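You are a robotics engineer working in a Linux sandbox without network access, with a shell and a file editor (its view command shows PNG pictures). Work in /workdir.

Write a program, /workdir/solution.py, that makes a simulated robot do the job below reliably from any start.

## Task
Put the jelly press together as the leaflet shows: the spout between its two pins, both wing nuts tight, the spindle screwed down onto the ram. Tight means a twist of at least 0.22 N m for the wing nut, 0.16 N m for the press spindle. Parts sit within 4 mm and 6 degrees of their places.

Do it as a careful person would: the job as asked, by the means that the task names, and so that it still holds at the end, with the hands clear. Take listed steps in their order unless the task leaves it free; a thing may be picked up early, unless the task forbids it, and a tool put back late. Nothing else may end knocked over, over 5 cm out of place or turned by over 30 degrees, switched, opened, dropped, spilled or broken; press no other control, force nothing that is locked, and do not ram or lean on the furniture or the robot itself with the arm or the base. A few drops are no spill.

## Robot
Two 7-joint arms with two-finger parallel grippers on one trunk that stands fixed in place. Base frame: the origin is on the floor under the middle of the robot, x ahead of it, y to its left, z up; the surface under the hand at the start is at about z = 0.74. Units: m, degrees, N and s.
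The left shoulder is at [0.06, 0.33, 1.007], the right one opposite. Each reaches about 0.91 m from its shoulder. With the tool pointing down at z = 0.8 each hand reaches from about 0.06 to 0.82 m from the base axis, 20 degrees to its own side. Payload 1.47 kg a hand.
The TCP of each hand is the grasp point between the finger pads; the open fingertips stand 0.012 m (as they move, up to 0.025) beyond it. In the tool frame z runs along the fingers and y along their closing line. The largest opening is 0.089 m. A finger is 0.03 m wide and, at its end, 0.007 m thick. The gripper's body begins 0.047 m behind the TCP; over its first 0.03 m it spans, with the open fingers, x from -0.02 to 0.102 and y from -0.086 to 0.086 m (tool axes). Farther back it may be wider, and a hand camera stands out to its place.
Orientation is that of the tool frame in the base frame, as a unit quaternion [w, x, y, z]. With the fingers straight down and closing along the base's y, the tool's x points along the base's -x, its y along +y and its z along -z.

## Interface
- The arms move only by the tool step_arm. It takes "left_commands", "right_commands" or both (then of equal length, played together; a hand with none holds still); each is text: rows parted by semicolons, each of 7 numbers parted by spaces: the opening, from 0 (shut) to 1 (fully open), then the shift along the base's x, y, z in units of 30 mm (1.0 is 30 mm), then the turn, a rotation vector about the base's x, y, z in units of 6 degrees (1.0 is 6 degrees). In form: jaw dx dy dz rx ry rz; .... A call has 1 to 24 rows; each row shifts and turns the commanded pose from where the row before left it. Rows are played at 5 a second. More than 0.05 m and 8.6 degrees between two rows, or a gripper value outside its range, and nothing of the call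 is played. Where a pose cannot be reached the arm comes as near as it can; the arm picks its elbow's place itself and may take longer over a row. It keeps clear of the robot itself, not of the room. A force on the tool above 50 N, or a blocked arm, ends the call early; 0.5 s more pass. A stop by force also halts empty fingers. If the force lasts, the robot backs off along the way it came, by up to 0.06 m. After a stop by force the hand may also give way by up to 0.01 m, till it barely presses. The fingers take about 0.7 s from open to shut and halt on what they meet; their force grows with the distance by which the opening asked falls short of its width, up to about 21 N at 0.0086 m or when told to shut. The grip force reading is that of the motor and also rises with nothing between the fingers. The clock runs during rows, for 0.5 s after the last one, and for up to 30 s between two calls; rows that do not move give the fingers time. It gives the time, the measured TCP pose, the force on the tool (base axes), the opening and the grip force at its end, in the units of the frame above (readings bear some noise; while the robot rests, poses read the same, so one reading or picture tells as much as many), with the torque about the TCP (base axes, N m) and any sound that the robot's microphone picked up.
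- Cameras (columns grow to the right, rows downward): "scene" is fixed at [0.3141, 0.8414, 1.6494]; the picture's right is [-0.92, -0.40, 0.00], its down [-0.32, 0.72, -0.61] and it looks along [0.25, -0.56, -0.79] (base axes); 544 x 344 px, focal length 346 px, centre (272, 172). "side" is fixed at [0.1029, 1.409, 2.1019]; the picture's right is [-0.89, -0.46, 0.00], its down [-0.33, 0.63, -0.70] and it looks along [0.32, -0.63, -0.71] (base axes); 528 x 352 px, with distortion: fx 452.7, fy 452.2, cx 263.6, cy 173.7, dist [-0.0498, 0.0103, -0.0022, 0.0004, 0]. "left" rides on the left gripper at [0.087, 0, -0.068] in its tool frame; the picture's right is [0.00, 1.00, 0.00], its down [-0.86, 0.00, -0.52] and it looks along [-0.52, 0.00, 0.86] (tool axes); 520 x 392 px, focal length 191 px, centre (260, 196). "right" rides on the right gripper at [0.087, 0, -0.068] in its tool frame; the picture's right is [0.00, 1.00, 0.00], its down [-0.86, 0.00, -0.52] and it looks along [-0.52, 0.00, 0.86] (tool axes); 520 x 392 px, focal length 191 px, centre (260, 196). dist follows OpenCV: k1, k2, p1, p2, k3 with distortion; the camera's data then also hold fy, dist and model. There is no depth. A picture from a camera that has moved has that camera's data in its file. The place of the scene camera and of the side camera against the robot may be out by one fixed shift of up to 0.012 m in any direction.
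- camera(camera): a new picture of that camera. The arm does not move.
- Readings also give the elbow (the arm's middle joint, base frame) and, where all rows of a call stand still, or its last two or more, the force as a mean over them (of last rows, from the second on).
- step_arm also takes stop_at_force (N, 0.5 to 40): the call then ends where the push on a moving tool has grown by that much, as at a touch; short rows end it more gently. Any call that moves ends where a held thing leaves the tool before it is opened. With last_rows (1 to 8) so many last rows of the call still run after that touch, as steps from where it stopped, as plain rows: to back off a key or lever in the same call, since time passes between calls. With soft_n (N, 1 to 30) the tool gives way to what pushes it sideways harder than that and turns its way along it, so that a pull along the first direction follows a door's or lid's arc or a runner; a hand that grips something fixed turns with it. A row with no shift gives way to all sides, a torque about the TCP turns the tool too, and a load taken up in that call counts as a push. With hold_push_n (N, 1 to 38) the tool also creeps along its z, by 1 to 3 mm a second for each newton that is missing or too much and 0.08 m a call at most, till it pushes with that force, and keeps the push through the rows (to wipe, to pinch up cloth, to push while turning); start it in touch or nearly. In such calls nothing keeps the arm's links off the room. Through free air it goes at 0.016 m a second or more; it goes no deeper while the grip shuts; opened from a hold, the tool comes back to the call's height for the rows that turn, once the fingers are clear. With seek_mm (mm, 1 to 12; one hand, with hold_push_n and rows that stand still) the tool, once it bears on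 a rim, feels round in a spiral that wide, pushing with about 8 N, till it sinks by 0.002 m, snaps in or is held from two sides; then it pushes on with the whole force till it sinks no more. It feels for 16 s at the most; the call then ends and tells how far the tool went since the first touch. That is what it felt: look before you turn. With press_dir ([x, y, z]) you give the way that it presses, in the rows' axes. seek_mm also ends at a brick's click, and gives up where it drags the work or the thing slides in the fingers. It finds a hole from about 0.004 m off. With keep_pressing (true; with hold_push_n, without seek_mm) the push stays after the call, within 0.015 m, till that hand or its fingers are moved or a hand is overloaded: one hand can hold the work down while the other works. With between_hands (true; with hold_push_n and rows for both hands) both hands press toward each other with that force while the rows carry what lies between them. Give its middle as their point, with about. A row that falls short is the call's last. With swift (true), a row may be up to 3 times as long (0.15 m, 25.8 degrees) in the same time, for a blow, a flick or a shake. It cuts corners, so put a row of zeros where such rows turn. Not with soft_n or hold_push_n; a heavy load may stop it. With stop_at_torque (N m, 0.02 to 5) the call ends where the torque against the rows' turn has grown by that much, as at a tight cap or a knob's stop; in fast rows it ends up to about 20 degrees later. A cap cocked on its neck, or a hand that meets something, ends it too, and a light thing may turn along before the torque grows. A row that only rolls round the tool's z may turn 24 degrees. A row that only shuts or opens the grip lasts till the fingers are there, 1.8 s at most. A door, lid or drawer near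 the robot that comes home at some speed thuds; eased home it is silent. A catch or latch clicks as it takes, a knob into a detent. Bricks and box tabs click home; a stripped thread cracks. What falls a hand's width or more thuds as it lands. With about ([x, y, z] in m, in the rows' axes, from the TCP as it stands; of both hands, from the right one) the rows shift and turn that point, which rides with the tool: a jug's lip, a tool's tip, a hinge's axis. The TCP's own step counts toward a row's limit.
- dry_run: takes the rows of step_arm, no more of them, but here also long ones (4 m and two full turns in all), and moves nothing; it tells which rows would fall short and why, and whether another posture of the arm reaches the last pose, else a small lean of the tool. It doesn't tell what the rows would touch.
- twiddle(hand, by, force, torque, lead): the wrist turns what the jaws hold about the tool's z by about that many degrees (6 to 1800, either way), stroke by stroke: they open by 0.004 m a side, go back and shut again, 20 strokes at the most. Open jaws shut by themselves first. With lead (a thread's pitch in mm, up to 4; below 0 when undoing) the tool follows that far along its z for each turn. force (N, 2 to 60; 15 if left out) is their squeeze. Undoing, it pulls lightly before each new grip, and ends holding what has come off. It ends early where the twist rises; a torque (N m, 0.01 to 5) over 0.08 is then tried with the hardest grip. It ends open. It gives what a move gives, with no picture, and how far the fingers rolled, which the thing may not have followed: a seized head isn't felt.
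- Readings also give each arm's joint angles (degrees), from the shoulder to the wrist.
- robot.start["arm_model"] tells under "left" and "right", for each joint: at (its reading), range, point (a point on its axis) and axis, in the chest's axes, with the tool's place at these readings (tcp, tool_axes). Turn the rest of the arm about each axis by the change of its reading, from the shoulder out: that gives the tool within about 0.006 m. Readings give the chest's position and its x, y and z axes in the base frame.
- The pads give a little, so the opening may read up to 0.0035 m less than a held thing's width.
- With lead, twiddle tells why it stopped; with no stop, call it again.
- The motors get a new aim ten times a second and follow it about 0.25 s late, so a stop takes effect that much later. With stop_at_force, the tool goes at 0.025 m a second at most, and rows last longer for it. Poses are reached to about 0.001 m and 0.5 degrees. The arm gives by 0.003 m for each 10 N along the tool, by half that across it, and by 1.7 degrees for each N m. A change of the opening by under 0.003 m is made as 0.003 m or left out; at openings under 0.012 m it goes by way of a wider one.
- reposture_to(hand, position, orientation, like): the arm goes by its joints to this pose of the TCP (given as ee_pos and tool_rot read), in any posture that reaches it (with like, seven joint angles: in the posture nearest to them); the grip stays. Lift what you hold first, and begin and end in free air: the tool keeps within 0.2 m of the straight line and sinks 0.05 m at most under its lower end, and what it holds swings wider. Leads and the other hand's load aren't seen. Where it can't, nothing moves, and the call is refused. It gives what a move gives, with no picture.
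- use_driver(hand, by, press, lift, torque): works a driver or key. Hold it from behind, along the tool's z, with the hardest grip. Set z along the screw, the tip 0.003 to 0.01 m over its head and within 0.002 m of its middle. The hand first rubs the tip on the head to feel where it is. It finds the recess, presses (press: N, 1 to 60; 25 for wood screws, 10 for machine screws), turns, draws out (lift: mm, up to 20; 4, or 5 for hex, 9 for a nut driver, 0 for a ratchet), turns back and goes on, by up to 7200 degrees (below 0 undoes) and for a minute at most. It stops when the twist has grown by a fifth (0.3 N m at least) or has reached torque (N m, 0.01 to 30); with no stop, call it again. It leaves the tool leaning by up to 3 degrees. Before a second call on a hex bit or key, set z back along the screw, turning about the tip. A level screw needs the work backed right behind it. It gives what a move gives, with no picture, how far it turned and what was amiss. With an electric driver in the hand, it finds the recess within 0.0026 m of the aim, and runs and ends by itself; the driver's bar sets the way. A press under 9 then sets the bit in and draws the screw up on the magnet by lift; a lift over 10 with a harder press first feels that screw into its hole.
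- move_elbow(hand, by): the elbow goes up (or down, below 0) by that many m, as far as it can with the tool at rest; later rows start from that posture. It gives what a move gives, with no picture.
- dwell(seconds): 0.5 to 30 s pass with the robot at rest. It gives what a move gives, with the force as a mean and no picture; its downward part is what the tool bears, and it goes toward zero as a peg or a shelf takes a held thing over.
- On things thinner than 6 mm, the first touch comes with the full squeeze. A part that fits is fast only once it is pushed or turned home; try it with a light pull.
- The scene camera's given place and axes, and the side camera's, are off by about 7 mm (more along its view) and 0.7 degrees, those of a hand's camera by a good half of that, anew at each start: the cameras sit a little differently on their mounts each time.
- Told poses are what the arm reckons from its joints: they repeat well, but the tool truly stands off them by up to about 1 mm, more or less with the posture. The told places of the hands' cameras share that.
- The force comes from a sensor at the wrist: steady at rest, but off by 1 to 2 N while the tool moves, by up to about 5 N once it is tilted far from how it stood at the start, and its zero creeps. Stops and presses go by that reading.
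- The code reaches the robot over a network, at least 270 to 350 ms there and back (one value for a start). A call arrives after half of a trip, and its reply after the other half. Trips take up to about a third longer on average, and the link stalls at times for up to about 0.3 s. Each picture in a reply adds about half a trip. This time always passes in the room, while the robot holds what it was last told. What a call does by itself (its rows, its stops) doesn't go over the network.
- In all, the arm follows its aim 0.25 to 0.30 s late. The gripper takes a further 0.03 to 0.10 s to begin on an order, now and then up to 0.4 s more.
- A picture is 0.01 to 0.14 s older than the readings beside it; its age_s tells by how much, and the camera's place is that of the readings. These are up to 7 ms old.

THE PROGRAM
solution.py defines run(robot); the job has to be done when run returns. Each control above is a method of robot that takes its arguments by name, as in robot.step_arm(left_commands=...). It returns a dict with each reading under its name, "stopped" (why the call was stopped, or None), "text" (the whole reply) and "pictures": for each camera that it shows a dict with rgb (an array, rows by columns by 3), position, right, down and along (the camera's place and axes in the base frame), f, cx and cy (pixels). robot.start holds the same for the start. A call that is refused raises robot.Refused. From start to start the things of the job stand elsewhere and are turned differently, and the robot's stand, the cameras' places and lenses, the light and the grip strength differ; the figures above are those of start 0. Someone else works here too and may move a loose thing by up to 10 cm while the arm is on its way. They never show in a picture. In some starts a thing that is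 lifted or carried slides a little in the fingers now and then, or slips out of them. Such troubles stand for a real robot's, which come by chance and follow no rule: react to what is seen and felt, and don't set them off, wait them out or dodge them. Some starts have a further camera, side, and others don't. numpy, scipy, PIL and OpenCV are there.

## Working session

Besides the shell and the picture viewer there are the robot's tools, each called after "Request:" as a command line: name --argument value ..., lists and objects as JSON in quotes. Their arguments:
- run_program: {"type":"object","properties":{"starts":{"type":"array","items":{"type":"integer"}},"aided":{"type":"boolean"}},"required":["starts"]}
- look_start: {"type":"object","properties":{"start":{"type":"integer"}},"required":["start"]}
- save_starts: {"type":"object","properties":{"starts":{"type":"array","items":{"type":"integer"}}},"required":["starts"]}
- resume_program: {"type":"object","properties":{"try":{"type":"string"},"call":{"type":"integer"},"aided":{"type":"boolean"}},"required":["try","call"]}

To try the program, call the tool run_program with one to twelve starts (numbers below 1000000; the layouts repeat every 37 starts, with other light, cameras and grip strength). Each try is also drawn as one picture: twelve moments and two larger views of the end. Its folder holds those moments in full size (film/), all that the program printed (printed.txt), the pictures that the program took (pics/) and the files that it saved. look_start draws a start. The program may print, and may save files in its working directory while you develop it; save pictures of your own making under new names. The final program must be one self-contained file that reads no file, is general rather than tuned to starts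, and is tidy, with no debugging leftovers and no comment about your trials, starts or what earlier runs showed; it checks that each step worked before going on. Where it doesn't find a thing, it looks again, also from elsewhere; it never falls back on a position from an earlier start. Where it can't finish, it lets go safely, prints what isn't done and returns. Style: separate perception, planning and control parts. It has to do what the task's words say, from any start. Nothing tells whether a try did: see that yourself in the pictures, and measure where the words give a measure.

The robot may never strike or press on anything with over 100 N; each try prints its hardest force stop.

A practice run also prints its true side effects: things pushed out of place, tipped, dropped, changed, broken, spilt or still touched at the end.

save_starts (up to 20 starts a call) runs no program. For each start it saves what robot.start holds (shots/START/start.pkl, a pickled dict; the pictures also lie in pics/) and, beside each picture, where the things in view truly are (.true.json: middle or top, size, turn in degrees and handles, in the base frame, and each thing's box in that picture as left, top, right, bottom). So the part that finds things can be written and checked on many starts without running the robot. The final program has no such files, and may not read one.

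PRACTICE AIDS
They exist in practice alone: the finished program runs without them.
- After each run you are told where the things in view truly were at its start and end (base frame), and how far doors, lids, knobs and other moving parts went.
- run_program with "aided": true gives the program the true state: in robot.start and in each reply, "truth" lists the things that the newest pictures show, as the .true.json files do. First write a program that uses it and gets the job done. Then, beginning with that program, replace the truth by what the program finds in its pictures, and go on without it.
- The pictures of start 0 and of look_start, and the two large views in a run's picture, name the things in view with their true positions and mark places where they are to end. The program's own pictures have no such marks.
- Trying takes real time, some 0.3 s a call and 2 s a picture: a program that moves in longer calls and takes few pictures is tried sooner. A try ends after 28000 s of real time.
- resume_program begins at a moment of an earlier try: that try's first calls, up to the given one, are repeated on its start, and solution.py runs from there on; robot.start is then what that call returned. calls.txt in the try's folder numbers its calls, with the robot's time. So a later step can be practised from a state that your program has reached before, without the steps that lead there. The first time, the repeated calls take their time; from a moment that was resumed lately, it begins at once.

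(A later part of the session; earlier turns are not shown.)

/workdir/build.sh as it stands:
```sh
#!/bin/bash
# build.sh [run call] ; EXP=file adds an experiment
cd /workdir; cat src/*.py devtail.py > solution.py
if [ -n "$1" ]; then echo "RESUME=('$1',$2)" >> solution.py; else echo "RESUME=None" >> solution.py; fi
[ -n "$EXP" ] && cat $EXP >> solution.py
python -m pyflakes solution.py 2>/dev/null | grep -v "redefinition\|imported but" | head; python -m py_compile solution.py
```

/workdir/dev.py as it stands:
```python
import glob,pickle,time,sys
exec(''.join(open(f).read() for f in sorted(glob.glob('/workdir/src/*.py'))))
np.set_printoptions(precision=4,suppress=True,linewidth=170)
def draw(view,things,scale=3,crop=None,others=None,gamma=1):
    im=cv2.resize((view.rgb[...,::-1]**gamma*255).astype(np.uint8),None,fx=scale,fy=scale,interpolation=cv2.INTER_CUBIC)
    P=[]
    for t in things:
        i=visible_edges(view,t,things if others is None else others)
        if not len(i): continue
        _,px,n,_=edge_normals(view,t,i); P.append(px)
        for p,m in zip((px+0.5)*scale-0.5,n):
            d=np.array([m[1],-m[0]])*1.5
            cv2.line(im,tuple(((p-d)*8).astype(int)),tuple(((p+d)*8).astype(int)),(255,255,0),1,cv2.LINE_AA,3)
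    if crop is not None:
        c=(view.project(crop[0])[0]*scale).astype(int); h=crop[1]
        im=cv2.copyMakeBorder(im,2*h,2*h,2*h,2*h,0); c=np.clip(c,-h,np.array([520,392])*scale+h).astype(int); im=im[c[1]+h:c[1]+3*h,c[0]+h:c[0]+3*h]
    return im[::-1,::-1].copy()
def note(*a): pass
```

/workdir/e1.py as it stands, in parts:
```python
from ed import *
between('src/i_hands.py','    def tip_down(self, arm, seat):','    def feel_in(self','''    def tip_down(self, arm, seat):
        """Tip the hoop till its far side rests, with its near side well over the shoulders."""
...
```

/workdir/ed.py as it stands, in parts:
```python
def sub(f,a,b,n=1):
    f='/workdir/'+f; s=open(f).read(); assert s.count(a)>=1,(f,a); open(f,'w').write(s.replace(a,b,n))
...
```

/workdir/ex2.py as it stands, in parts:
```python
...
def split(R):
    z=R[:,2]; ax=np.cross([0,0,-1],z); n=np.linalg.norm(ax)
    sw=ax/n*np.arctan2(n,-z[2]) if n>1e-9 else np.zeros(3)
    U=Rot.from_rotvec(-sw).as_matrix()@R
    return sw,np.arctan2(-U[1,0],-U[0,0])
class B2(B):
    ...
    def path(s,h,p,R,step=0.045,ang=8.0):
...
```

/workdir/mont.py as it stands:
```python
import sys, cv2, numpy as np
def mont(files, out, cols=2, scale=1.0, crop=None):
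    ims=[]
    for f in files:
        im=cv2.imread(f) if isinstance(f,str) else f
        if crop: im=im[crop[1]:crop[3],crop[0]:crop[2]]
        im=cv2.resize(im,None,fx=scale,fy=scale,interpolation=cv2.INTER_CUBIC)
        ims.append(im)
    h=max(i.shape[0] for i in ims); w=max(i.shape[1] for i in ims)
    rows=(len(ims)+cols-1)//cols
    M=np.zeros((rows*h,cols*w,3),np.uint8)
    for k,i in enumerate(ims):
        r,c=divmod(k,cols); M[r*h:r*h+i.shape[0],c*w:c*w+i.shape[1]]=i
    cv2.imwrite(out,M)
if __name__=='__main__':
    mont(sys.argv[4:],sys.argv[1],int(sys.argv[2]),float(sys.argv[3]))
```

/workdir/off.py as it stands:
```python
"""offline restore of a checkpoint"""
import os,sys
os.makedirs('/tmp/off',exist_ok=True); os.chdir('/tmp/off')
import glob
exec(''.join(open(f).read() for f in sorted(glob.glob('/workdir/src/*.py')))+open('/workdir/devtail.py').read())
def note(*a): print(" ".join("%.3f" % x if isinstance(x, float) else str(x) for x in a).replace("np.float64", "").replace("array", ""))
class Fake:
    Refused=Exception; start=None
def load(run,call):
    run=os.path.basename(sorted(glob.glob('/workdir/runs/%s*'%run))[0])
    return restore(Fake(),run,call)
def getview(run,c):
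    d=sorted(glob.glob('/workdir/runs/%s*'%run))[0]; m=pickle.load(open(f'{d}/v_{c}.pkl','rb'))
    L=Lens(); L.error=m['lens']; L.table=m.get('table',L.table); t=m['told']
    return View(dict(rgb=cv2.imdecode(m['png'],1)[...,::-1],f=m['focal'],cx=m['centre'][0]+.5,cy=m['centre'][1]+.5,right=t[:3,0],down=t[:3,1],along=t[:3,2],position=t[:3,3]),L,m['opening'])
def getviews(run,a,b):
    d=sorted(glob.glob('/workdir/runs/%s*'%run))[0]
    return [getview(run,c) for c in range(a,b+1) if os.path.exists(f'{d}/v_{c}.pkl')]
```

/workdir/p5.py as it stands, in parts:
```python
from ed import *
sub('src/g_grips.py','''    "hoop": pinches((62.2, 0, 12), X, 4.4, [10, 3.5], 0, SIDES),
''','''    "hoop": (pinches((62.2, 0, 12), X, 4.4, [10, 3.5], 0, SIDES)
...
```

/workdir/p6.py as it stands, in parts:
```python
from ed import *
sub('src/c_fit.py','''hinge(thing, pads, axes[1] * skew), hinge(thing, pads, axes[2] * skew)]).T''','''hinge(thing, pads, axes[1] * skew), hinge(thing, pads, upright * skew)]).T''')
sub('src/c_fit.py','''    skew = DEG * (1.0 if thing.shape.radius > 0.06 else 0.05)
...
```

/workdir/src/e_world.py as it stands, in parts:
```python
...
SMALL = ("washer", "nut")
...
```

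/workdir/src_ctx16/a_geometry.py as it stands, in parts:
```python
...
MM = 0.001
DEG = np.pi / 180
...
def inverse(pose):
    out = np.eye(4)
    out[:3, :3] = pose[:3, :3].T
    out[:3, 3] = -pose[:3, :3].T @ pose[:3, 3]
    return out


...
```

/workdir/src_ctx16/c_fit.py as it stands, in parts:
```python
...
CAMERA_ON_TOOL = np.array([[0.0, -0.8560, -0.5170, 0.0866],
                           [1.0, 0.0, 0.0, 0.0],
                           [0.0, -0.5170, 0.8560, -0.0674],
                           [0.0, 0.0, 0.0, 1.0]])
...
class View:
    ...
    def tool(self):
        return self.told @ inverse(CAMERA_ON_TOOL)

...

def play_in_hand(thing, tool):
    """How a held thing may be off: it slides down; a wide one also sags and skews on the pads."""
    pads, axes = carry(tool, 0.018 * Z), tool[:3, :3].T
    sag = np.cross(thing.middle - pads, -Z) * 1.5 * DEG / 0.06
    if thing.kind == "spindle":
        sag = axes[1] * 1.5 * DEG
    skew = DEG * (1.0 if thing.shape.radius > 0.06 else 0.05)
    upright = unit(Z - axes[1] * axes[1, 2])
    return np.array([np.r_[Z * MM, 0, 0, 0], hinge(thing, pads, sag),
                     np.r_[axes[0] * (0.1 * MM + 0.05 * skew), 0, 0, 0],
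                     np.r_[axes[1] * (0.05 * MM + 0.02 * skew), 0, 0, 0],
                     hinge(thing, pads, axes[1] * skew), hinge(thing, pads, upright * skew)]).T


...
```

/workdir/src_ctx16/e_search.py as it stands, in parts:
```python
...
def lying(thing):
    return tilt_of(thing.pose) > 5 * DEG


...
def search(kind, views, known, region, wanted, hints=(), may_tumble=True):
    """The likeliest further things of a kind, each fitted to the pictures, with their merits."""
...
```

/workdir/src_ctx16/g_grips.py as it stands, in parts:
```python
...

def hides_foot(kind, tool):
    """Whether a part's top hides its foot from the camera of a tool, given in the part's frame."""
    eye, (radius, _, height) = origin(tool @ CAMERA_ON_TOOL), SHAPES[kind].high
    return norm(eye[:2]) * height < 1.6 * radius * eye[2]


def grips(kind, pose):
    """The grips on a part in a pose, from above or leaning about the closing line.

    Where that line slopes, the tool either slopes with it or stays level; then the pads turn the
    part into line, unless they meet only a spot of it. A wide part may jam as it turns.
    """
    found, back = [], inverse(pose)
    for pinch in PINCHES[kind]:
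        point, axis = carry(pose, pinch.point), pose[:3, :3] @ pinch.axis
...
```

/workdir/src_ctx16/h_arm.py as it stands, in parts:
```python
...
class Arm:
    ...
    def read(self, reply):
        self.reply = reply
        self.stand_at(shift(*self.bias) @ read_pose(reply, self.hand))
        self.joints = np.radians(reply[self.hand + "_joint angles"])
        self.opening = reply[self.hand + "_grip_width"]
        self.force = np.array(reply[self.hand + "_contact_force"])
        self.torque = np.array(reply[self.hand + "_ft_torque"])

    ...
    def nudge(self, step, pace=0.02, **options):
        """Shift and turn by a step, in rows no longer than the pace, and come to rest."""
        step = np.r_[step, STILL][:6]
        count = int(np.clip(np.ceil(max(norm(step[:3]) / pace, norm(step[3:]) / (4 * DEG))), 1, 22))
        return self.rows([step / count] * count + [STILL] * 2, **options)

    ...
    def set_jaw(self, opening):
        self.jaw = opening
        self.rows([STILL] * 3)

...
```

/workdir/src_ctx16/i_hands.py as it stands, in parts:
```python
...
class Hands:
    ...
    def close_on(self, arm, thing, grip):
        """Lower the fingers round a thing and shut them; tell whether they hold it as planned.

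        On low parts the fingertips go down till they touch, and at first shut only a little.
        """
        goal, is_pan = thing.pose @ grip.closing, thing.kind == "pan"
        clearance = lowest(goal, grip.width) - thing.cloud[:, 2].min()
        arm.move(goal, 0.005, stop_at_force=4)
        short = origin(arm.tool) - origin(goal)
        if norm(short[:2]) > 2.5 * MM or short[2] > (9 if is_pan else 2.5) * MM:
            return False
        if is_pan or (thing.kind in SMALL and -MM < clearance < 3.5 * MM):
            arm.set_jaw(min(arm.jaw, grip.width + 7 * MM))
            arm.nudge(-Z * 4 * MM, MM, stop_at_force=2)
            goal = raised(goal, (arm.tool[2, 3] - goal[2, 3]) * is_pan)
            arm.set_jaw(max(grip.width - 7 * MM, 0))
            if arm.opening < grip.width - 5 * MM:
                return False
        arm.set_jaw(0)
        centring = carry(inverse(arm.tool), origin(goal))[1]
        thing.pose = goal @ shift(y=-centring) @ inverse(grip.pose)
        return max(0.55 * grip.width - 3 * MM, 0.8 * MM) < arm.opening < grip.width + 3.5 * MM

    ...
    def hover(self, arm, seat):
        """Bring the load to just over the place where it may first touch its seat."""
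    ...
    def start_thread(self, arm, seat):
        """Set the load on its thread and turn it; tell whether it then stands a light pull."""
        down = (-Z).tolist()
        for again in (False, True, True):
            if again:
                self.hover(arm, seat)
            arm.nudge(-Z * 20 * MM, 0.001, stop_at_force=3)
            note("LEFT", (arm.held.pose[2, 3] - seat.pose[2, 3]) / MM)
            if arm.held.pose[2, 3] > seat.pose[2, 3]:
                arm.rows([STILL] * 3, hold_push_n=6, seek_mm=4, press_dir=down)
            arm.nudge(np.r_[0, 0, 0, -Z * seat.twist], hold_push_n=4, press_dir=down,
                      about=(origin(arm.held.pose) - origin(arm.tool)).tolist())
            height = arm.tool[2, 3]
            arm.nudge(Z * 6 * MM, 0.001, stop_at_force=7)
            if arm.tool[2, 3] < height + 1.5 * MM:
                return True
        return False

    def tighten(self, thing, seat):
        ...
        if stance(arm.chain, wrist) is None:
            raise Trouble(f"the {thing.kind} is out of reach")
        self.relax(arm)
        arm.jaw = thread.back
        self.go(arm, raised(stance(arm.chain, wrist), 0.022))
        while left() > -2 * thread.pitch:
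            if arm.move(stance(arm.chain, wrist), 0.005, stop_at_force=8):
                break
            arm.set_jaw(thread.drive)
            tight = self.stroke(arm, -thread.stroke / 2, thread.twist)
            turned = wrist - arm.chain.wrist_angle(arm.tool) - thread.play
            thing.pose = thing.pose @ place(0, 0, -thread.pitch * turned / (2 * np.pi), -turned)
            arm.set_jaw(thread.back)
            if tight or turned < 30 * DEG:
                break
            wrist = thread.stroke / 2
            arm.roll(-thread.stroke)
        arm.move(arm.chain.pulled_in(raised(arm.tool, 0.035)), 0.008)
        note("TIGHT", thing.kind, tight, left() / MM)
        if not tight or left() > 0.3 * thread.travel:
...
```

View /workdir/v/a.png

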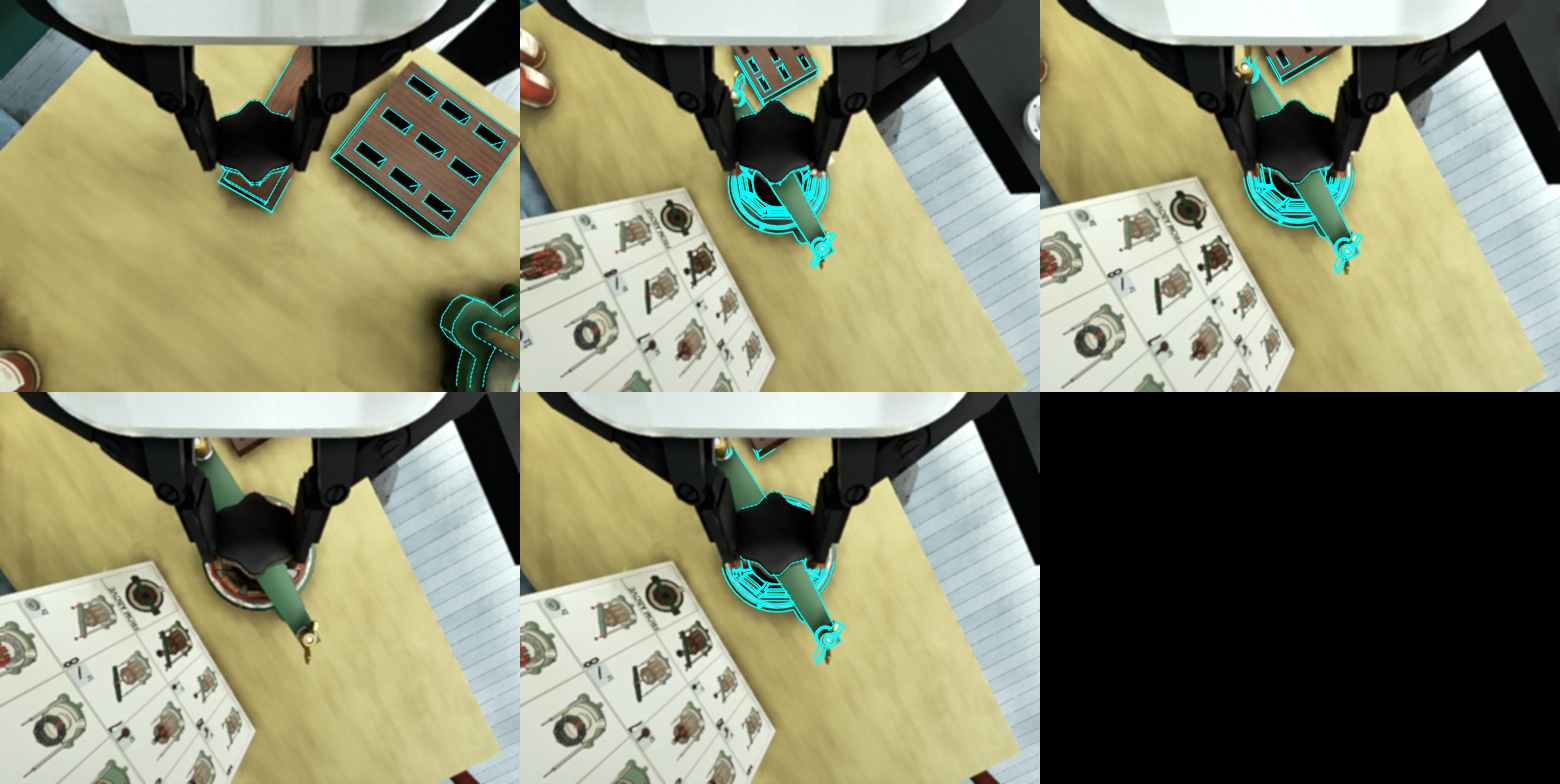

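```bash
cd /workdir && cat > st4.py <<'E'
exec(open('/workdir/off.py').read())
import re
for d in sorted(glob.glob('/workdir/runs/06[145]_*')+glob.glob('/workdir/runs/054_*')):
    L=open(d+'/log.txt').read().split('\n'); out=None
    for i,l in enumerate(L):
        m=re.search(r'TAKE (\w)\w+ spindle .* tilt (\d+) lean (\d+) width ([\d.]+)',l)
        if m:
            if out: print(out)
            out=f'{d[-12:-9]}/{d[-3:]} {m[1]} t{m[2]} L{m[3]} w{m[4][3:]}'; first=True
        if not out: continue
        m=re.match(r'\[(\d+) \d+s\] inhand spindle .*\] \[(.*)\]',l)
        if m:
            if first and os.path.exists(f'{d}/v_{m[1]}.pkl'):
                v=pickle.load(open(f'{d}/v_{m[1]}.pkl','rb')); p=[p for k,p in v['things'] if k=='spindle'][0]
                out+=' HID' if hides_foot('spindle',inverse(p)@v['told']@inverse(CAMERA_ON_TOOL)) else ' vis'; first=False
            out+=' %.0f'%float(m[2].split()[1])
        pos=lambda s: np.array(re.search(r' p \[(.*?)\]',s)[1].split(),float)
        if 'seek_mm' in l: out+=' seek%s'%(pos(l)-pos(L[i-2])).round(0)
        if '8x[0. 0. 6.' in l: out+=' pull %.1f Fz%s %s'%((pos(l)-pos(L[i-1]))[2], re.search(r'F \[.*?, .*?, (.*?)\]',l)[1],'S' if 'stopped' in l else '-')
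        if 'LOST' in l or 'TIGHT' in l or 'RELAY' in l: print(out,l.split('] ')[1][:18]); out=None
E
OMP_NUM_THREADS=1 python st4.py; echo; grep -h "8x\[0. 0. 6\." runs/06[145]_*/log.txt | awk '{print ($0 ~ /stopped/) ? "S":"-"}' | sort | uniq -c
```

```text
054/378 r t90 L10 w15 vis -3 0 0 0 RELAY to [ 0.732 -
054/378 l t90 L55 w53 vis -0 -0 -0 0 seek[ 2. -5. -7.] pull 0.0 Fz1.0 S TIGHT spindle True
054/380 r t90 L35 w53 vis -0 5 2 -0 RELAY to [ 0.598 -
054/380 l t90 L55 w53 vis 0 -0 -0 -0 pull 0.0 Fz-2.8 - TIGHT spindle True
054/381 l t0 L0 w52 vis -0 2 -0 -0 seek[-0.  0. -5.] pull 0.0 Fz-1.8 S TIGHT spindle True
054/393 r t90 L45 w15 vis -1 0 -0 -0 RELAY to [ 0.742 -
054/393 l t90 L45 w53 vis 3 -0 -0 -0 seek[ 2. -2. -1.] pull 0.1 Fz-5.3 - TIGHT spindle True
054/395 l t0 L20 w52 vis 0 0 0 -0 pull 0.0 Fz-1.9 S TIGHT spindle True
054/396 r t75 L20 w52 HID -2 1 -0 -0 pull 4.1 Fz-1.0 - -0 -0 -0 pull 3.2 Fz-0.5 - -5 -5 5 pull 1.9 Fz-0.7 - 4 LOST the spindle d
054/396 l t107 L26 w15 LOST the spindle w
054/400 r t89 L20 w53 vis -0 -0 -0 0 RELAY to [0.657 0.
054/400 l t74 L42 w52 vis -1 -0 -0 0 seek[-0. -0.  0.] pull 0.0 Fz1.2 S TIGHT spindle True
061/407 l t0 L45 w50 HID -0 -0 -0 -0 pull 0.0 Fz-4.8 - TIGHT spindle True
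061/413 r t89 L10 w53 vis -0 -0 -0 -0 RELAY to [ 0.623 -
061/413 l t90 L55 w53 vis -0 -0 -0 0 seek[ 1. -3. -7.] pull 0.0 Fz-2.3 S TIGHT spindle True
061/415 r t89 L20 w15 vis 3 -5 0 -0 RELAY to [ 0.722 -
061/415 l t91 L51 w50 vis -2 -0 -0 -0 pull 0.1 Fz-6.9 - TIGHT spindle True
061/417 r t90 L35 w53 vis -0 0 0 0 RELAY to [ 0.483 -
061/417 l t90 L51 w50 vis -1 3 0 0 seek[ 1. -3. -7.] pull 0.0 Fz-6.1 - TIGHT spindle True
061/430 r t90 L45 w15 vis 0 -0 1 -0 RELAY to [0.569 0.
061/430 l t90 L50 w50 vis -0 -0 -0 -0 seek[-2.  4. -7.] pull 0.0 Fz-3.3 S TIGHT spindle True
061/433 r t72 L18 w15 vis 4 -0 -2 -0 RELAY to [0.707 0.
061/433 l t90 L55 w53 vis -1 4 0 0 pull 0.0 Fz0.3 S TIGHT spindle True
061/440 r t0 L10 w50 HID 0 -3 -0 -0 seek[-0. -1. -6.] pull 0.0 Fz-4.1 - TIGHT spindle True
061/441 r t90 L35 w53 HID 4 -0 0 -0 seek[ 2.  2. -6.] pull 0.0 Fz-4.0 - TIGHT spindle True
061/443 r t90 L0 w15 vis -3 -0 0 0 RELAY to [ 0.722 -
061/443 l t91 L50 w50 vis -4 0 -0 -0 pull 0.0 Fz-2.1 S TIGHT spindle True
064/408 l t0 L27 w50 vis -0 -0 -0 -0 seek[ 1. -1. -5.] pull 0.0 Fz-5.6 - TIGHT spindle True
064/409 r t90 L45 w53 vis 1 -4 0 -0 RELAY to [ 0.544 -
064/409 l t90 L55 w53 vis -1 0 0 0 pull 0.1 Fz-3.1 S TIGHT spindle True
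064/410 l t0 L20 w50 vis -0 0 0 -0 pull 0.0 Fz-2.4 S TIGHT spindle True
064/411 r t90 L35 w53 LOST the spindle i
064/411 r t73 L27 w53 vis 3 -0 -0 -0 seek[-2.  4. -6.] pull 0.0 Fz0.6 S TIGHT spindle True
064/412 l t3 L20 w50 vis 1 0 -0 -0 seek[-0.  1. -4.] pull 0.0 Fz0.0 S TIGHT spindle True
064/416 r t0 L20 w50 HID -2 -0 -0 0 seek[ 1. -1. -7.] pull 0.0 Fz-3.0 - TIGHT spindle True
064/418 l t0 L0 w50 vis -0 -0 -0 0 seek[-1.  0. -4.] pull 0.0 Fz-4.5 - TIGHT spindle True
064/422 r t91 L50 w50 vis 0 -0 -0 -0 seek[-0. -0. -5.] pull 0.1 Fz0.3 S TIGHT spindle True
064/425 l t0 L27 w50 vis -0 -0 -0 -0 seek[-0.  1. -6.] pull 0.0 Fz-4.5 - TIGHT spindle True
064/439 r t90 L10 w15 vis -3 0 0 0 RELAY to [ 0.692 -
064/439 l t90 L51 w50 vis -2 -0 -0 -0 seek[ 0.  2. -7.] pull 0.2 Fz-2.3 S TIGHT spindle True
065/460 r t0 L27 w50 HID -3 -5 -4 -0 seek[-2.  4. -7.] pull 0.3 Fz-1.5 - TIGHT spindle Fals
065/461 r t90 L20 w15 vis -2 0 0 0 RELAY to [ 0.483 -
065/461 l t90 L55 w53 vis 3 -2 -0 0 seek[-2. -3. -6.] pull 0.1 Fz-5.5 - TIGHT spindle True
065/463 r t91 L45 w53 HID -2 -0 -0 -0 seek[ 0. -0. -7.] pull 0.0 Fz-4.4 - TIGHT spindle True
065/466 r t91 L45 w53 HID -0 -0 0 0 pull 0.1 Fz-3.3 S TIGHT spindle True
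065/468 l t0 L10 w50 vis 0 0 0 -0 pull 0.0 Fz-0.2 S TIGHT spindle True
065/472 r t90 L10 w12 LOST the spindle w
065/472 r t90 L20 w53 vis 0 -0 0 0 RELAY to [ 0.709 -
065/472 l t90 L50 w50 vis -2 2 -0 -0 seek[ 1. -1. -6.] pull 0.0 Fz0.9 S TIGHT spindle True
065/473 r t90 L35 w53 vis -0 0 -0 0 pull 0.0 Fz-3.6 - TIGHT spindle True
065/474 r t89 L27 w53 vis -2 0 0 0 RELAY to [ 0.685 -
065/474 l t90 L35 w53 vis -1 -0 -0 -0 seek[ 0. -1. -5.] pull 0.0 Fz-0.5 S TIGHT spindle True
065/475 l t0 L27 w50 vis 1 -0 -0 -0 pull 0.0 Fz-5.1 - TIGHT spindle True

     41 -
     50 S
```

```bash
cd /workdir && n=$(grep -n "TAKE.*nut" runs/065_start465/log.txt | sed -n 1p | cut -d: -f1); sed -n "$n,\$p" runs/065_start465/log.txt | grep "TAKE\|LOST\|found nut\|RELAY\|TIGHT\|3x\[0. 0. 0. 0. 0. 0.\].*g[12][0-9]\|no route\|confirm nut\|CHECK\|stop_at_force': [42]}" | cut -c1-200 | tail -n +14 | head -80
```

```text
[723 129s] confirm nut 0.690 [-0.309 -0.094  0.   ] 0.700 [-0.437  0.036  0.   ] [-0.     0.     0.954]
[725 129s]    . l 6x[ -0.3  -0.1 -18.9   0.1   0.1  -0.1] {'stop_at_force': 4} p [ 450.1 -221.3  781.1] F [0.7, -0.5, 1.6] T [0.05, 0.21, 0.07] w59.1 g0  
[726 129s]    . l 3x[0. 0. 0. 0. 0. 0.]  p [ 451.1 -220.4  783.3] F [0.9, 0.3, 2.3] T [0.1, 0.16, 0.07] w20.5 g20 stopped in row 2 (left hand): the held thing left the tool; the commanded pose is now 
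[728 129s] LOST the nut was not gripped well
[728 129s] CHECKPOINT ['nut']
[742 132s] found nut [((0.68), ([ 0.452, -0.218,  0.755]), 100)]
[745 140s] TAKE left nut [ 0.452 -0.218  0.755] tilt 100 lean 45 width 0.045 opening 0.059
[748 140s] confirm nut 0.770 [-0.581  0.173  0.   ] 0.780 [-0.869  0.183  0.   ] [-0.    -0.    -0.602]
[751 140s] confirm nut 0.710 [ 0.002 -0.159  0.   ] 0.720 [-0.052 -0.274  0.   ] [-0.   -0.   -0.86]
[753 140s]    . l 6x[  0.6   0.7 -18.7   0.1   0.3   0. ] {'stop_at_force': 4} p [ 448.6 -216.   780.9] F [2.7, -0.9, 1.6] T [0.22, 0.43, -0.02] w58.4 g0  
[754 140s]    . l 3x[0. 0. 0. 0. 0. 0.]  p [ 449.8 -215.8  783.5] F [3.2, 0.0, 5.1] T [0.33, 0.38, 0.01] w20.5 g20  
[756 140s] LOST the nut was not gripped well
[756 140s] CHECKPOINT ['nut']
[774 144s] found nut [((0.66), ([ 0.444, -0.207,  0.751]), 156)]
[774 159s] TAKE right nut [ 0.444 -0.207  0.751] tilt 156 lean 10 width 0.045 opening 0.067
[776 159s] confirm nut 0.630 [0.018 0.004 0.   ] 0.630 [-0.112  0.09   0.   ] [-0.     0.    -1.339]
[779 160s] confirm nut 0.530 [-0.084  0.198  0.   ] 0.540 [-0.117  0.268  0.   ] [-0.    -0.    -0.414]
[781 160s]    . r 6x[  0.3   0.2 -17.7  -0.    0.4  -0.2] {'stop_at_force': 4} p [ 445.5 -206.4  777.4] F [-0.6, 0.0, -0.3] T [-0.03, -0.09, 0.04] w66.7 g0  
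[782 160s]    . r 3x[0. 0. 0. 0. 0. 0.]  p [ 446.7 -204.2  780.5] F [-0.6, 2.1, 5.6] T [0.03, -0.1, 0.04] w18.2 g19  
[784 160s] LOST the nut was not gripped well
[784 160s] CHECKPOINT ['nut']
[793 163s] found nut [((0.66), ([ 0.445, -0.202,  0.748]), 129)]
[793 184s] TAKE right nut [ 0.445 -0.202  0.748] tilt 129 lean 10 width 0.012 opening 0.026
[795 184s] confirm nut 0.610 [-0.187  0.016  0.   ] 0.620 [-0.407  0.046  0.   ] [-0.    -0.    -1.133]
[798 185s] confirm nut 0.550 [ 0.198 -0.01   0.   ] 0.570 [0.302 0.163 0.   ] [ 0.    -0.    -0.781]
[800 185s]    . r 6x[ -0.2   0.3 -16.6   0.3   0.3   0.1] {'stop_at_force': 4} p [ 444.8 -206.1  781.1] F [-0.2, 0.0, -0.1] T [-0.04, -0.01, 0.02] w25.7 g0  
[801 185s]    . r 3x[0. 0. 0. 0. 0. 0.]  p [ 445.1 -206.6  780.6] F [0.1, 0.1, -0.1] T [-0.05, 0.02, 0.02] w0.0 g16  
[803 185s] LOST the nut was not gripped well
[803 185s] CHECKPOINT ['nut']
[812 198s] found nut [((0.63), ([ 0.442, -0.181,  0.747]), 120)]
[812 222s] LOST there is no way to move the nut
[812 222s] CHECKPOINT ['nut']
[821 226s] found nut [((0.66), ([ 0.442, -0.181,  0.747]), 118)]
[821 249s] LOST there is no way to move the nut
[821 249s] CHECKPOINT ['nut']
[830 253s] found nut [((0.63), ([ 0.442, -0.181,  0.747]), 117)]
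[830 275s] LOST there is no way to move the nut
[830 275s] CHECKPOINT ['nut']
[839 278s] found nut [((0.65), ([ 0.442, -0.181,  0.747]), 116)]
[839 310s] LOST there is no way to move the nut
[839 310s] CHECKPOINT ['nut']
[848 313s] found nut [((0.63), ([ 0.442, -0.181,  0.747]), 118)]
[848 336s] LOST there is no way to move the nut
[848 336s] CHECKPOINT ['nut']
[857 338s] found nut [((0.61), ([ 0.442, -0.181,  0.747]), 117)]
[857 356s] LOST there is no way to move the nut
[857 356s] CHECKPOINT ['nut']
[866 359s] found nut [((0.63), ([ 0.442, -0.181,  0.747]), 117)]
[866 381s] LOST there is no way to move the nut
[866 381s] CHECKPOINT ['nut']
[875 384s] found nut [((0.65), ([ 0.442, -0.182,  0.747]), 116)]
[875 407s] LOST there is no way to move the nut
[875 407s] CHECKPOINT ['nut']
[884 409s] found nut [((0.62), ([ 0.442, -0.181,  0.747]), 117)]
[884 433s] LOST there is no way to move the nut
[884 433s] CHECKPOINT ['nut']
[892 435s] found nut [((0.63), ([ 0.442, -0.181,  0.747]), 117)]
[892 455s] LOST there is no way to move the nut
[892 455s] CHECKPOINT ['nut']
```

```bash
cd /workdir && grep "TAKE.*nut\|LOST\|found nut\|RELAY\|TIGHT" runs/065_start465/log.txt | cut -c1-160 | head -12; cat show.py | head -30; ls runs/065_start465/v_8[01]* runs/065_start465/v_72* runs/065_start465/v_7[34]*
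```

```text
[301 90s] RELAY to [0.47 0.31 0.74] 0.000
[361 94s] RELAY to [0.47 0.06 0.74] 0.000
[435 104s] LOST the ram is not where it was
[530 111s] RELAY to [ 0.595 -0.09   0.74 ] 0.000
[609 121s] found nut [((0.71), ([ 0.401, -0.24 ,  0.759]), 0), ((0.66), ([ 0.454, -0.22 ,  0.755]), 100)]
[611 122s] TAKE left nut [ 0.401 -0.24   0.759] tilt 0 lean 10 width 0.003 opening 0.025
[718 123s] TIGHT nut True -0.154
[718 129s] TAKE left nut [ 0.454 -0.22   0.755] tilt 100 lean 35 width 0.045 opening 0.059
[728 129s] LOST the nut was not gripped well
[742 132s] found nut [((0.68), ([ 0.452, -0.218,  0.755]), 100)]
[745 140s] TAKE left nut [ 0.452 -0.218  0.755] tilt 100 lean 45 width 0.045 opening 0.059
[756 140s] LOST the nut was not gripped well
"""show.py run call[,call..] [scale] [crop half px] [kind]: the program's pictures with the beliefs at the next look overlaid"""
from dev import *
from mont import mont
import os
def getview(run,c):
    d='/workdir/runs/'+run; m=pickle.load(open(f'{d}/v_{c}.pkl','rb'))
    L=Lens(); L.error=m['lens']; t=m['told']
    v=View(dict(rgb=cv2.imdecode(m['png'],1)[...,::-1],f=m['focal'],cx=m['centre'][0]+.5,cy=m['centre'][1]+.5,right=t[:3,0],down=t[:3,1],along=t[:3,2],position=t[:3,3]),L,m['opening'])
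    return v,[Thing(k,p) for k,p in m.get('after',m['things'])]
if __name__=='__main__':
    run=sys.argv[1]; sc=float(sys.argv[3]) if len(sys.argv)>3 else 1.5; h=int(sys.argv[4]) if len(sys.argv)>4 else 0; ims=[]
    for c in sys.argv[2].split(','):
        v,K=getview(run,int(c.rstrip('r')))
        if v is None: continue
        tip=carry(v.tool,(0,0,float(sys.argv[5]) if len(sys.argv)>5 else 0.04))
        ims.append(draw(v,[] if c.endswith('r') else K,sc,(tip,h) if h else None))
    mont(ims,'v/a.png',max(1,min(len(ims),int(1900/ims[0].shape[1]))),1)
runs/065_start465/v_72.pkl
runs/065_start465/v_720.pkl
runs/065_start465/v_723.pkl
runs/065_start465/v_735.pkl
runs/065_start465/v_737.pkl
runs/065_start465/v_740.pkl
runs/065_start465/v_742.pkl
runs/065_start465/v_748.pkl
runs/065_start465/v_80.pkl
runs/065_start465/v_805.pkl
runs/065_start465/v_807.pkl
runs/065_start465/v_810.pkl
runs/065_start465/v_812.pkl
runs/065_start465/v_814.pkl
runs/065_start465/v_816.pkl
runs/065_start465/v_819.pkl
```

```bash
cd /workdir && python show.py 065_start465 723,735,737,779,807,810,812,814 2.2 100 0.06
```

```text
(no output)
```

View /workdir/v/a.png

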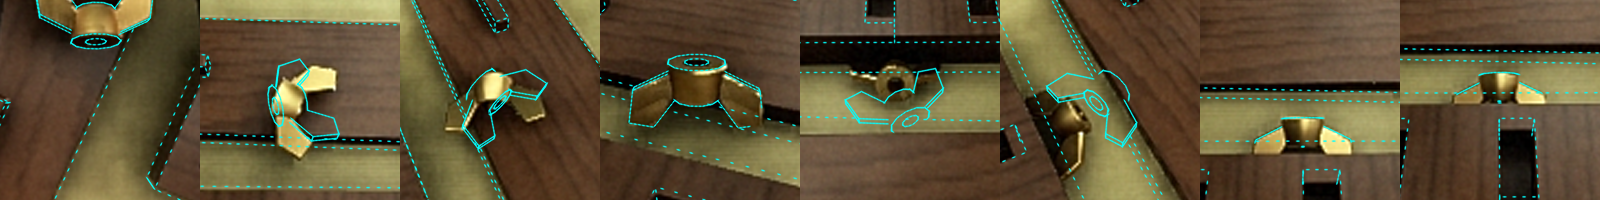

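```bash
cd /workdir && cat > /tmp/e.py <<'E'
exec(open('/workdir/ed.py').read())
sub('src/i_hands.py','''        if is_pan or (thing.kind in SMALL and -MM < clearance < 3.5 * MM):
            arm.set_jaw(min(arm.jaw, grip.width + 7 * MM))
            arm.nudge(-Z * 4 * MM, MM, stop_at_force=2)
''','''        if is_pan or (thing.kind in SMALL and -MM < clearance < (10 if lying(thing) else 3.5) * MM):
            arm.set_jaw(min(arm.jaw, grip.width + 7 * MM))
            arm.nudge(-Z * max(4 * MM, (clearance + 2 * MM) * lying(thing)), MM, stop_at_force=2)
''')
sub('src/i_hands.py','''        for again in (False, True, True):
            if again:
                self.hover(arm, seat)''','''        for attempt, spiral in enumerate((4, 6, 8)):
            if attempt:
                self.hover(arm, seat)''')
sub('src/i_hands.py','seek_mm=4,','seek_mm=spiral,')
sub('src/i_hands.py','''            arm.nudge(Z * 6 * MM, 0.001, stop_at_force=7)
            if arm.tool[2, 3] < height + 1.5 * MM:
''','''            if arm.nudge(Z * 12 * MM, 0.001, stop_at_force=8) and arm.tool[2, 3] < height + 1.5 * MM:
''')
sub('src/i_hands.py','''            arm.set_jaw(thread.drive)
            tight =''','''            arm.set_jaw(thread.drive)
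            if arm.opening < 0.01:
                break
            tight =''')
sub('src/c_fit.py','''        sag = axes[1] * 1.5 * DEG
''','''        sag = axes[1] * 1.5 * DEG * (not hides_foot(thing.kind, inverse(thing.pose) @ tool))
''')
s=open('src/g_grips.py').read()
a=s.index('def hides_foot'); b=s.index('def grips(')
fn=s[a:b]; open('src/g_grips.py','w').write(s[:a]+s[b:])
sub('src/c_fit.py','def play_in_hand(',fn+'def play_in_hand(')
E
python /tmp/e.py; grep -n "def lying" -A4 src/*.py; n=$(grep -n "LOST the left" runs/065_start466/log.txt | cut -d: -f1); sed -n "$((n-6)),$((n+3))p" runs/065_start466/log.txt | cut -c1-230; grep -n CHECKPOINT runs/065_start460/log.txt | grep spindle | head -3
```

```text
src/e_search.py:225:def lying(thing):
src/e_search.py-226-    return tilt_of(thing.pose) > 5 * DEG
src/e_search.py-227-
src/e_search.py-228-
src/e_search.py-229-def freedom(thing):
[76 48s]    . l 5x[  0.4   0.2 -12.7   0.2  -0.1  -0.3] {'stop_at_force': 4} p [676.4 189.  933. ] F [0.0, -0.3, -3.8] T [0.12, -0.26, 0.01] w9.2 g17  
[77 49s] inhand pan 0.290 0.300 [-0.  -0.1  0.3] [0.2 0.2 0.1] 
[77 49s] confirm stand 0.380 [-0.023 -0.097  0.002] 0.410 [-0.166 -0.231  0.683] [0. 0. 0.]
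[77 49s]    off [-8.176 -3.367 12.326] [ 0.303  0.539 -0.037]
[78 49s]    . l 3x[ 0.5 -0.3 -0.6  0.2  0.5  0.3] {'stop_at_force': 4} p [676.9 189.  932.1] F [-0.3, -0.1, -3.9] T [0.1, -0.31, 0.01] w9.2 g18  
[79 49s]    . l 8x[  50.4   20.  -118.7  -13.    32.1   -0.2]  p [726.2 207.2 824.7] F [0.0, -0.2, -4.9] T [0.15, -0.32, -0.02] w8.1 g26  
[79 49s] LOST the left arm did not arrive (fell short)
[79 49s] CHECKPOINT ['pan']
[80 49s]    . l 18x[-178.6  252.4  175.7   13.3  -28.2    6.2]  p [ 546.3  460.9 1001.5] F [0.1, 0.1, -3.9] T [0.12, -0.3, 0.01] w7.8 g27  
[81 50s] inhand pan 0.170 0.230 [0.2 5.1 9.2] [-2.1 -0.3 -0.3] MOVED
1270:[994 147s] CHECKPOINT ['spindle']
1306:[1021 149s] CHECKPOINT ['spindle']
1370:[1082 149s] CHECKPOINT ['spindle']
```

```bash
cd /workdir && ./build.sh 065_start465 718
```

```text
(no output)
```

Request:
resume_program --try "065_start465" --call 718

```text
start 465: the program ran to its end; ended at 2235 s after 223 calls; force stops 0; side effects: none; picture: runs/066_start465/film.png
truly, at the start (base frame, m): jelly press stand middle [0.618, 0.171, 0.835], turned -173.0 degrees; juice pan middle [0.441, 0.477, 0.75], turned -104.0 degrees; socket ring middle [0.686, 0.386, 0.749], turned -87.0 degrees; oak stave middle [0.372, 0.009, 0.787], turned 154.0 degrees; oak stave middle [0.74, -0.049, 0.787], turned 41.0 degrees; oak stave middle [0.511, 0.003, 0.787], turned 92.0 degrees; oak stave middle [0.351, -0.16, 0.787], turned -103.0 degrees; oak stave middle [0.721, -0.16, 0.787], turned 64.0 degrees; oak stave middle [0.337, -0.095, 0.787], turned 119.0 degrees; oak stave middle [0.385, -0.146, 0.795], turned -90.0 degrees; oak stave middle [0.429, 0.152, 0.787], turned -85.0 degrees; oak stave middle [0.34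, -0.229, 0.787], turned -137.0 degrees; basket hoop middle [0.623, -0.103, 0.748], turned -88.0 degrees; wooden ram middle [0.641, 0.571, 0.788], turned 88.0 degrees; press yoke middle [0.367, 0.174, 0.751], turned 85.0 degrees; thick washer middle [0.508, -0.241, 0.758], turned -91.0 degrees
truly, at the end (base frame, m): jelly press stand middle [0.618, 0.171, 0.835], turned -173.0 degrees; juice pan middle [0.616, 0.185, 0.782], turned -173.0 degrees; socket ring middle [0.615, 0.169, 0.785], turned 107.0 degrees; oak stave middle [0.67, 0.186, 0.827], turned -73.0 degrees; oak stave middle [0.642, 0.119, 0.827], turned -153.0 degrees; oak stave middle [0.561, 0.173, 0.827], turned 86.0 degrees; oak stave middle [0.576, 0.208, 0.827], turned 47.0 degrees; oak stave middle [0.61, 0.225, 0.827], turned 6.0 degrees; oak stave middle [0.669, 0.147, 0.827], turned 67.0 degrees; oak stave middle [0.648, 0.216, 0.827], turned -33.0 degrees; oak stave middle [0.572, 0.136, 0.827], turned -53.0 degrees; oak stave middle [0.604, 0.115, 0.827], turned -13.0 degrees; basket hoop middle [0.617, 0.172, 0.865], turned -13.0 degrees; wooden ram middle [0.617, 0.169, 0.842], turned 157.0 degrees; press yoke middle [0.617, 0.171, 0.911], turned -173.0 degrees; thick washer middle [0.729, 0.184, 0.918], turned 99.0 degrees
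undone: []
```

```bash
cd /workdir && ./build.sh 065_start460 994
```

```text
(no output)
```

Request:
resume_program --try "065_start460" --call 994

```text
start 460: the program ran to its end; ended at 2634 s after 82 calls; force stops 0; side effects: none; picture: runs/067_start460/film.png
truly, at the start (base frame, m): jelly press stand middle [0.665, 0.15, 0.835], turned -90.0 degrees; juice pan middle [0.529, 0.422, 0.75], turned 1.0 degrees; socket ring middle [0.756, 0.421, 0.749], turned 3.0 degrees; oak stave middle [0.445, -0.084, 0.787], turned -98.0 degrees; oak stave middle [0.604, -0.013, 0.787], turned 7.0 degrees; oak stave middle [0.62, -0.384, 0.787], turned 77.0 degrees; oak stave middle [0.437, -0.134, 0.787], turned -57.0 degrees; oak stave middle [0.531, 0.042, 0.787], turned 94.0 degrees; oak stave middle [0.817, 0.056, 0.787], turned -70.0 degrees; oak stave middle [0.43, 0.101, 0.787], turned -152.0 degrees; oak stave middle [0.814, -0.183, 0.787], turned 94.0 degrees; oak stave middle [0.43, -0.22, 0.787], turned 45.0 degrees; basket hoop middle [0.72, -0.09, 0.748], turned -95.0 degrees; wooden ram middle [0.795, 0.632, 0.788], turned -164.0 degrees; press yoke middle [0.485, 0.15, 0.751], turned -90.0 degrees; thick washer middle [0.591, -0.246, 0.758], turned -81.0 degrees
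truly, at the end (base frame, m): jelly press stand middle [0.665, 0.15, 0.835], turned -90.0 degrees; juice pan middle [0.65, 0.15, 0.782], turned -90.0 degrees; socket ring middle [0.668, 0.15, 0.785], turned -90.0 degrees; oak stave middle [0.693, 0.199, 0.827], turned -30.0 degrees; oak stave middle [0.656, 0.095, 0.827], turned -10.0 degrees; oak stave middle [0.718, 0.131, 0.827], turned 70.0 degrees; oak stave middle [0.623, 0.186, 0.827], turned -130.0 degrees; oak stave middle [0.656, 0.205, 0.827], turned -171.0 degrees; oak stave middle [0.718, 0.169, 0.827], turned -70.0 degrees; oak stave middle [0.694, 0.101, 0.827], turned 30.0 degrees; oak stave middle [0.609, 0.151, 0.827], turned -90.0 degrees; oak stave middle [0.622, 0.115, 0.827], turned 130.0 degrees; basket hoop middle [0.666, 0.148, 0.865], turned -170.0 degrees; wooden ram middle [0.664, 0.15, 0.842], turned 136.0 degrees; press yoke middle [0.665, 0.15, 0.911], turned 90.0 degrees; thick washer middle [0.665, 0.262, 0.918], turned -79.0 degrees
undone: []
```

```bash
cd /workdir; for d in $(ls -d runs/06[67]*); do echo == $d; grep "TAKE\|LOST\|found nut\|RELAY\|TIGHT\|inhand spindle\|seek_mm\|14x\[ *0. *0. *12\|3x\[0. 0. 0. 0. 0. 0.\].*w4[0-9]" $d/log.txt | cut -c1-230 | head -24; done
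```

```text
== runs/066_start465
[718 5s] TAKE left nut [ 0.454 -0.22   0.755] tilt 100 lean 35 width 0.045 opening 0.059
[728 5s]    . l 3x[0. 0. 0. 0. 0. 0.]  p [ 450.7 -221.5  775.9] F [0.5, -0.4, 3.9] T [0.02, 0.16, 0.08] w44.9 g19  
[729 5s]    . l 3x[0. 0. 0. 0. 0. 0.]  p [ 450.7 -221.5  775.9] F [0.5, -0.4, 3.9] T [0.02, 0.16, 0.08] w44.9 g20  
[744 6s] RELAY to [ 0.614 -0.068  0.745] 36.000
[757 6s] found nut [((0.56), ([ 0.62 , -0.065,  0.751]), 0)]
[762 6s] TAKE left nut [ 0.62  -0.065  0.751] tilt 0 lean 0 width 0.003 opening 0.025
[784 7s]    . l 14x[ 0.  0. 12.  0.  0.  0.] {'stop_at_force': 8} p [505.5 157.7 964.7] F [0.2, -0.4, -1.0] T [-0.02, 0.24, 0.01] w4.0 g18 stopped in row 9 (left hand): the force on the tool changed by as much as was asked; the co
[864 7s] TIGHT nut True -0.145
[864 7s] TAKE left spindle [ 0.597 -0.243  0.787] tilt 0 lean 27 width 0.050 opening 0.072
[872 8s]    . l 3x[0. 0. 0. 0. 0. 0.]  p [ 595.2 -243.9  835.9] F [3.1, 0.0, -0.3] T [0.0, 0.39, -0.2] w48.5 g20  
[874 8s] inhand spindle 0.580 0.600 [-0.2 -0.  -0.3] [-0.  0. -0.] 
[877 9s] inhand spindle 0.640 0.650 [-0.1  0.  -0.1] [-0.  -0.1 -0. ] 
[880 9s] inhand spindle 0.640 0.660 [-0.1  0.  -0. ] [ 0.  -0.1  0. ] 
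[883 10s] inhand spindle 0.660 0.670 [ 0. -0. -0.] [-0.  0. -0.] 
[887 10s]    . l 14x[ 0.  0. 12.  0.  0.  0.] {'stop_at_force': 8} p [ 615.   168.9 1002.6] F [2.8, 0.0, 0.8] T [0.05, -0.01, 0.0] w48.5 g20 stopped in row 9 (left hand): the force on the tool changed by as much as was asked; the 
[894 10s]    . l 3x[0. 0. 0. 0. 0. 0.]  p [ 616.2  171.7 1001.7] F [-2.4, -0.4, 0.6] T [-0.12, 0.36, 0.04] w48.5 g20  
[899 10s]    . l 3x[0. 0. 0. 0. 0. 0.]  p [616.2 172.  998.1] F [-1.4, 0.0, -0.1] T [-0.03, 0.15, 0.03] w49.2 g20  
[904 10s]    . l 3x[0. 0. 0. 0. 0. 0.]  p [616.3 171.9 995. ] F [-1.3, -0.2, -0.1] T [0.0, 0.19, 0.01] w48.5 g20  
[909 10s]    . l 3x[0. 0. 0. 0. 0. 0.]  p [616.5 171.9 991.8] F [-1.8, 0.0, 1.3] T [0.02, 0.23, 0.0] w48.5 g20  
[914 10s]    . l 3x[0. 0. 0. 0. 0. 0.]  p [616.2 171.9 988.7] F [-2.0, -0.3, 1.3] T [0.06, 0.19, 0.03] w48.5 g20  
[919 10s]    . l 3x[0. 0. 0. 0. 0. 0.]  p [616.4 171.8 985.1] F [-1.8, -0.5, 1.3] T [0.05, 0.23, 0.02] w48.5 g20  
[924 10s]    . l 3x[0. 0. 0. 0. 0. 0.]  p [616.3 171.9 981.5] F [-2.5, -0.4, 1.3] T [0.01, 0.14, 0.02] w48.5 g20  
[929 10s]    . l 3x[0. 0. 0. 0. 0. 0.]  p [616.4 171.7 978.1] F [-2.6, -0.7, 0.5] T [-0.09, 0.38, 0.02] w48.5 g20  
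[939 10s] TIGHT spindle True 0.104
== runs/067_start460
[996 1s] TAKE right spindle [ 0.679 -0.231  0.788] tilt 0 lean 27 width 0.050 opening 0.072
[1004 2s]    . r 3x[0. 0. 0. 0. 0. 0.]  p [ 676.4 -233.2  835.9] F [0.1, 0.0, -0.4] T [0.05, 0.0, 0.05] w48.4 g26  
[1006 2s] inhand spindle 0.420 0.420 [-0. -0.  0.] [-0. -0.  0.] 
[1008 2s] inhand spindle 0.450 0.450 [ 0. -0. -0.] [ 0. -0. -0.] 
[1011 2s] inhand spindle 0.420 0.420 [ 0.  0. -0.] [-0. -0.  0.] 
[1014 3s] inhand spindle 0.440 0.450 [ 0.  0. -0.] [ 0. -0. -0.] 
[1017 3s]    . r 3x[0. 0. 0. 0. 0. 0.] {'hold_push_n': 6, 'seek_mm': 4, 'press_dir': [-0.0, -0.0, -1.0]} p [ 662.6  147.2 1002.9] F [5.5, 5.2, -1.1] T [0.07, -0.02, 0.02] w48.4 g26  
[1019 3s]    . r 14x[ 0.  0. 12.  0.  0.  0.] {'stop_at_force': 8} p [ 661.3  149.1 1002.2] F [4.0, 3.5, 0.4] T [0.03, 0.04, 0.02] w48.4 g26 stopped in row 12 (right hand): the force on the tool changed by as much as was asked; th
[1028 3s]    . l 3x[0. 0. 0. 0. 0. 0.]  p [ 664.7  150.3 1002.4] F [1.4, 1.6, 1.6] T [-0.07, -0.09, -0.03] w48.4 g26  
[1033 3s]    . l 3x[0. 0. 0. 0. 0. 0.]  p [664.1 150.6 998.8] F [0.9, 2.1, -0.1] T [0.06, -0.29, -0.03] w48.4 g26  
[1038 3s]    . l 3x[0. 0. 0. 0. 0. 0.]  p [664.1 150.5 995.6] F [1.5, 1.8, -0.3] T [-0.11, -0.09, 0.02] w48.9 g26  
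[1043 3s]    . l 3x[0. 0. 0. 0. 0. 0.]  p [664.4 150.  992.1] F [2.5, -0.3, -0.2] T [-0.12, -0.03, -0.02] w48.4 g25  
[1048 3s]    . l 3x[0. 0. 0. 0. 0. 0.]  p [664.3 149.9 988.8] F [4.1, -0.1, -0.4] T [-0.1, -0.08, -0.03] w48.4 g26  
[1053 3s]    . l 3x[0. 0. 0. 0. 0. 0.]  p [664.2 149.9 986.5] F [1.0, 1.9, 1.7] T [-0.08, -0.13, -0.04] w48.4 g25  
[1058 3s]    . l 3x[0. 0. 0. 0. 0. 0.]  p [664.2 150.3 981.9] F [-0.6, 0.9, -0.5] T [-0.14, -0.12, -0.02] w48.4 g26  
[1063 3s]    . l 3x[0. 0. 0. 0. 0. 0.]  p [664.  150.3 979.7] F [1.2, 2.2, 1.6] T [-0.13, -0.09, -0.04] w48.4 g26  
[1074 3s] TIGHT spindle True 0.134
```

```bash
cd /workdir && sed -i 's/if arm.nudge(Z \* 12 \* MM, 0.001, stop_at_force=8)/if arm.nudge(Z * 20 * MM, 0.001, stop_at_force=8)/' src/i_hands.py && ./build.sh && rm -rf src_ctx16 && cp -r src src_ctx16 && nproc && uptime && du -sh runs && df -h /workdir | tail -1
```

```text
2
 13:50:14 up 15:05,  0 users,  load average: 0.21, 0.08, 0.09
15G	runs
/dev/vda        252G   17G   65G  21% /
```

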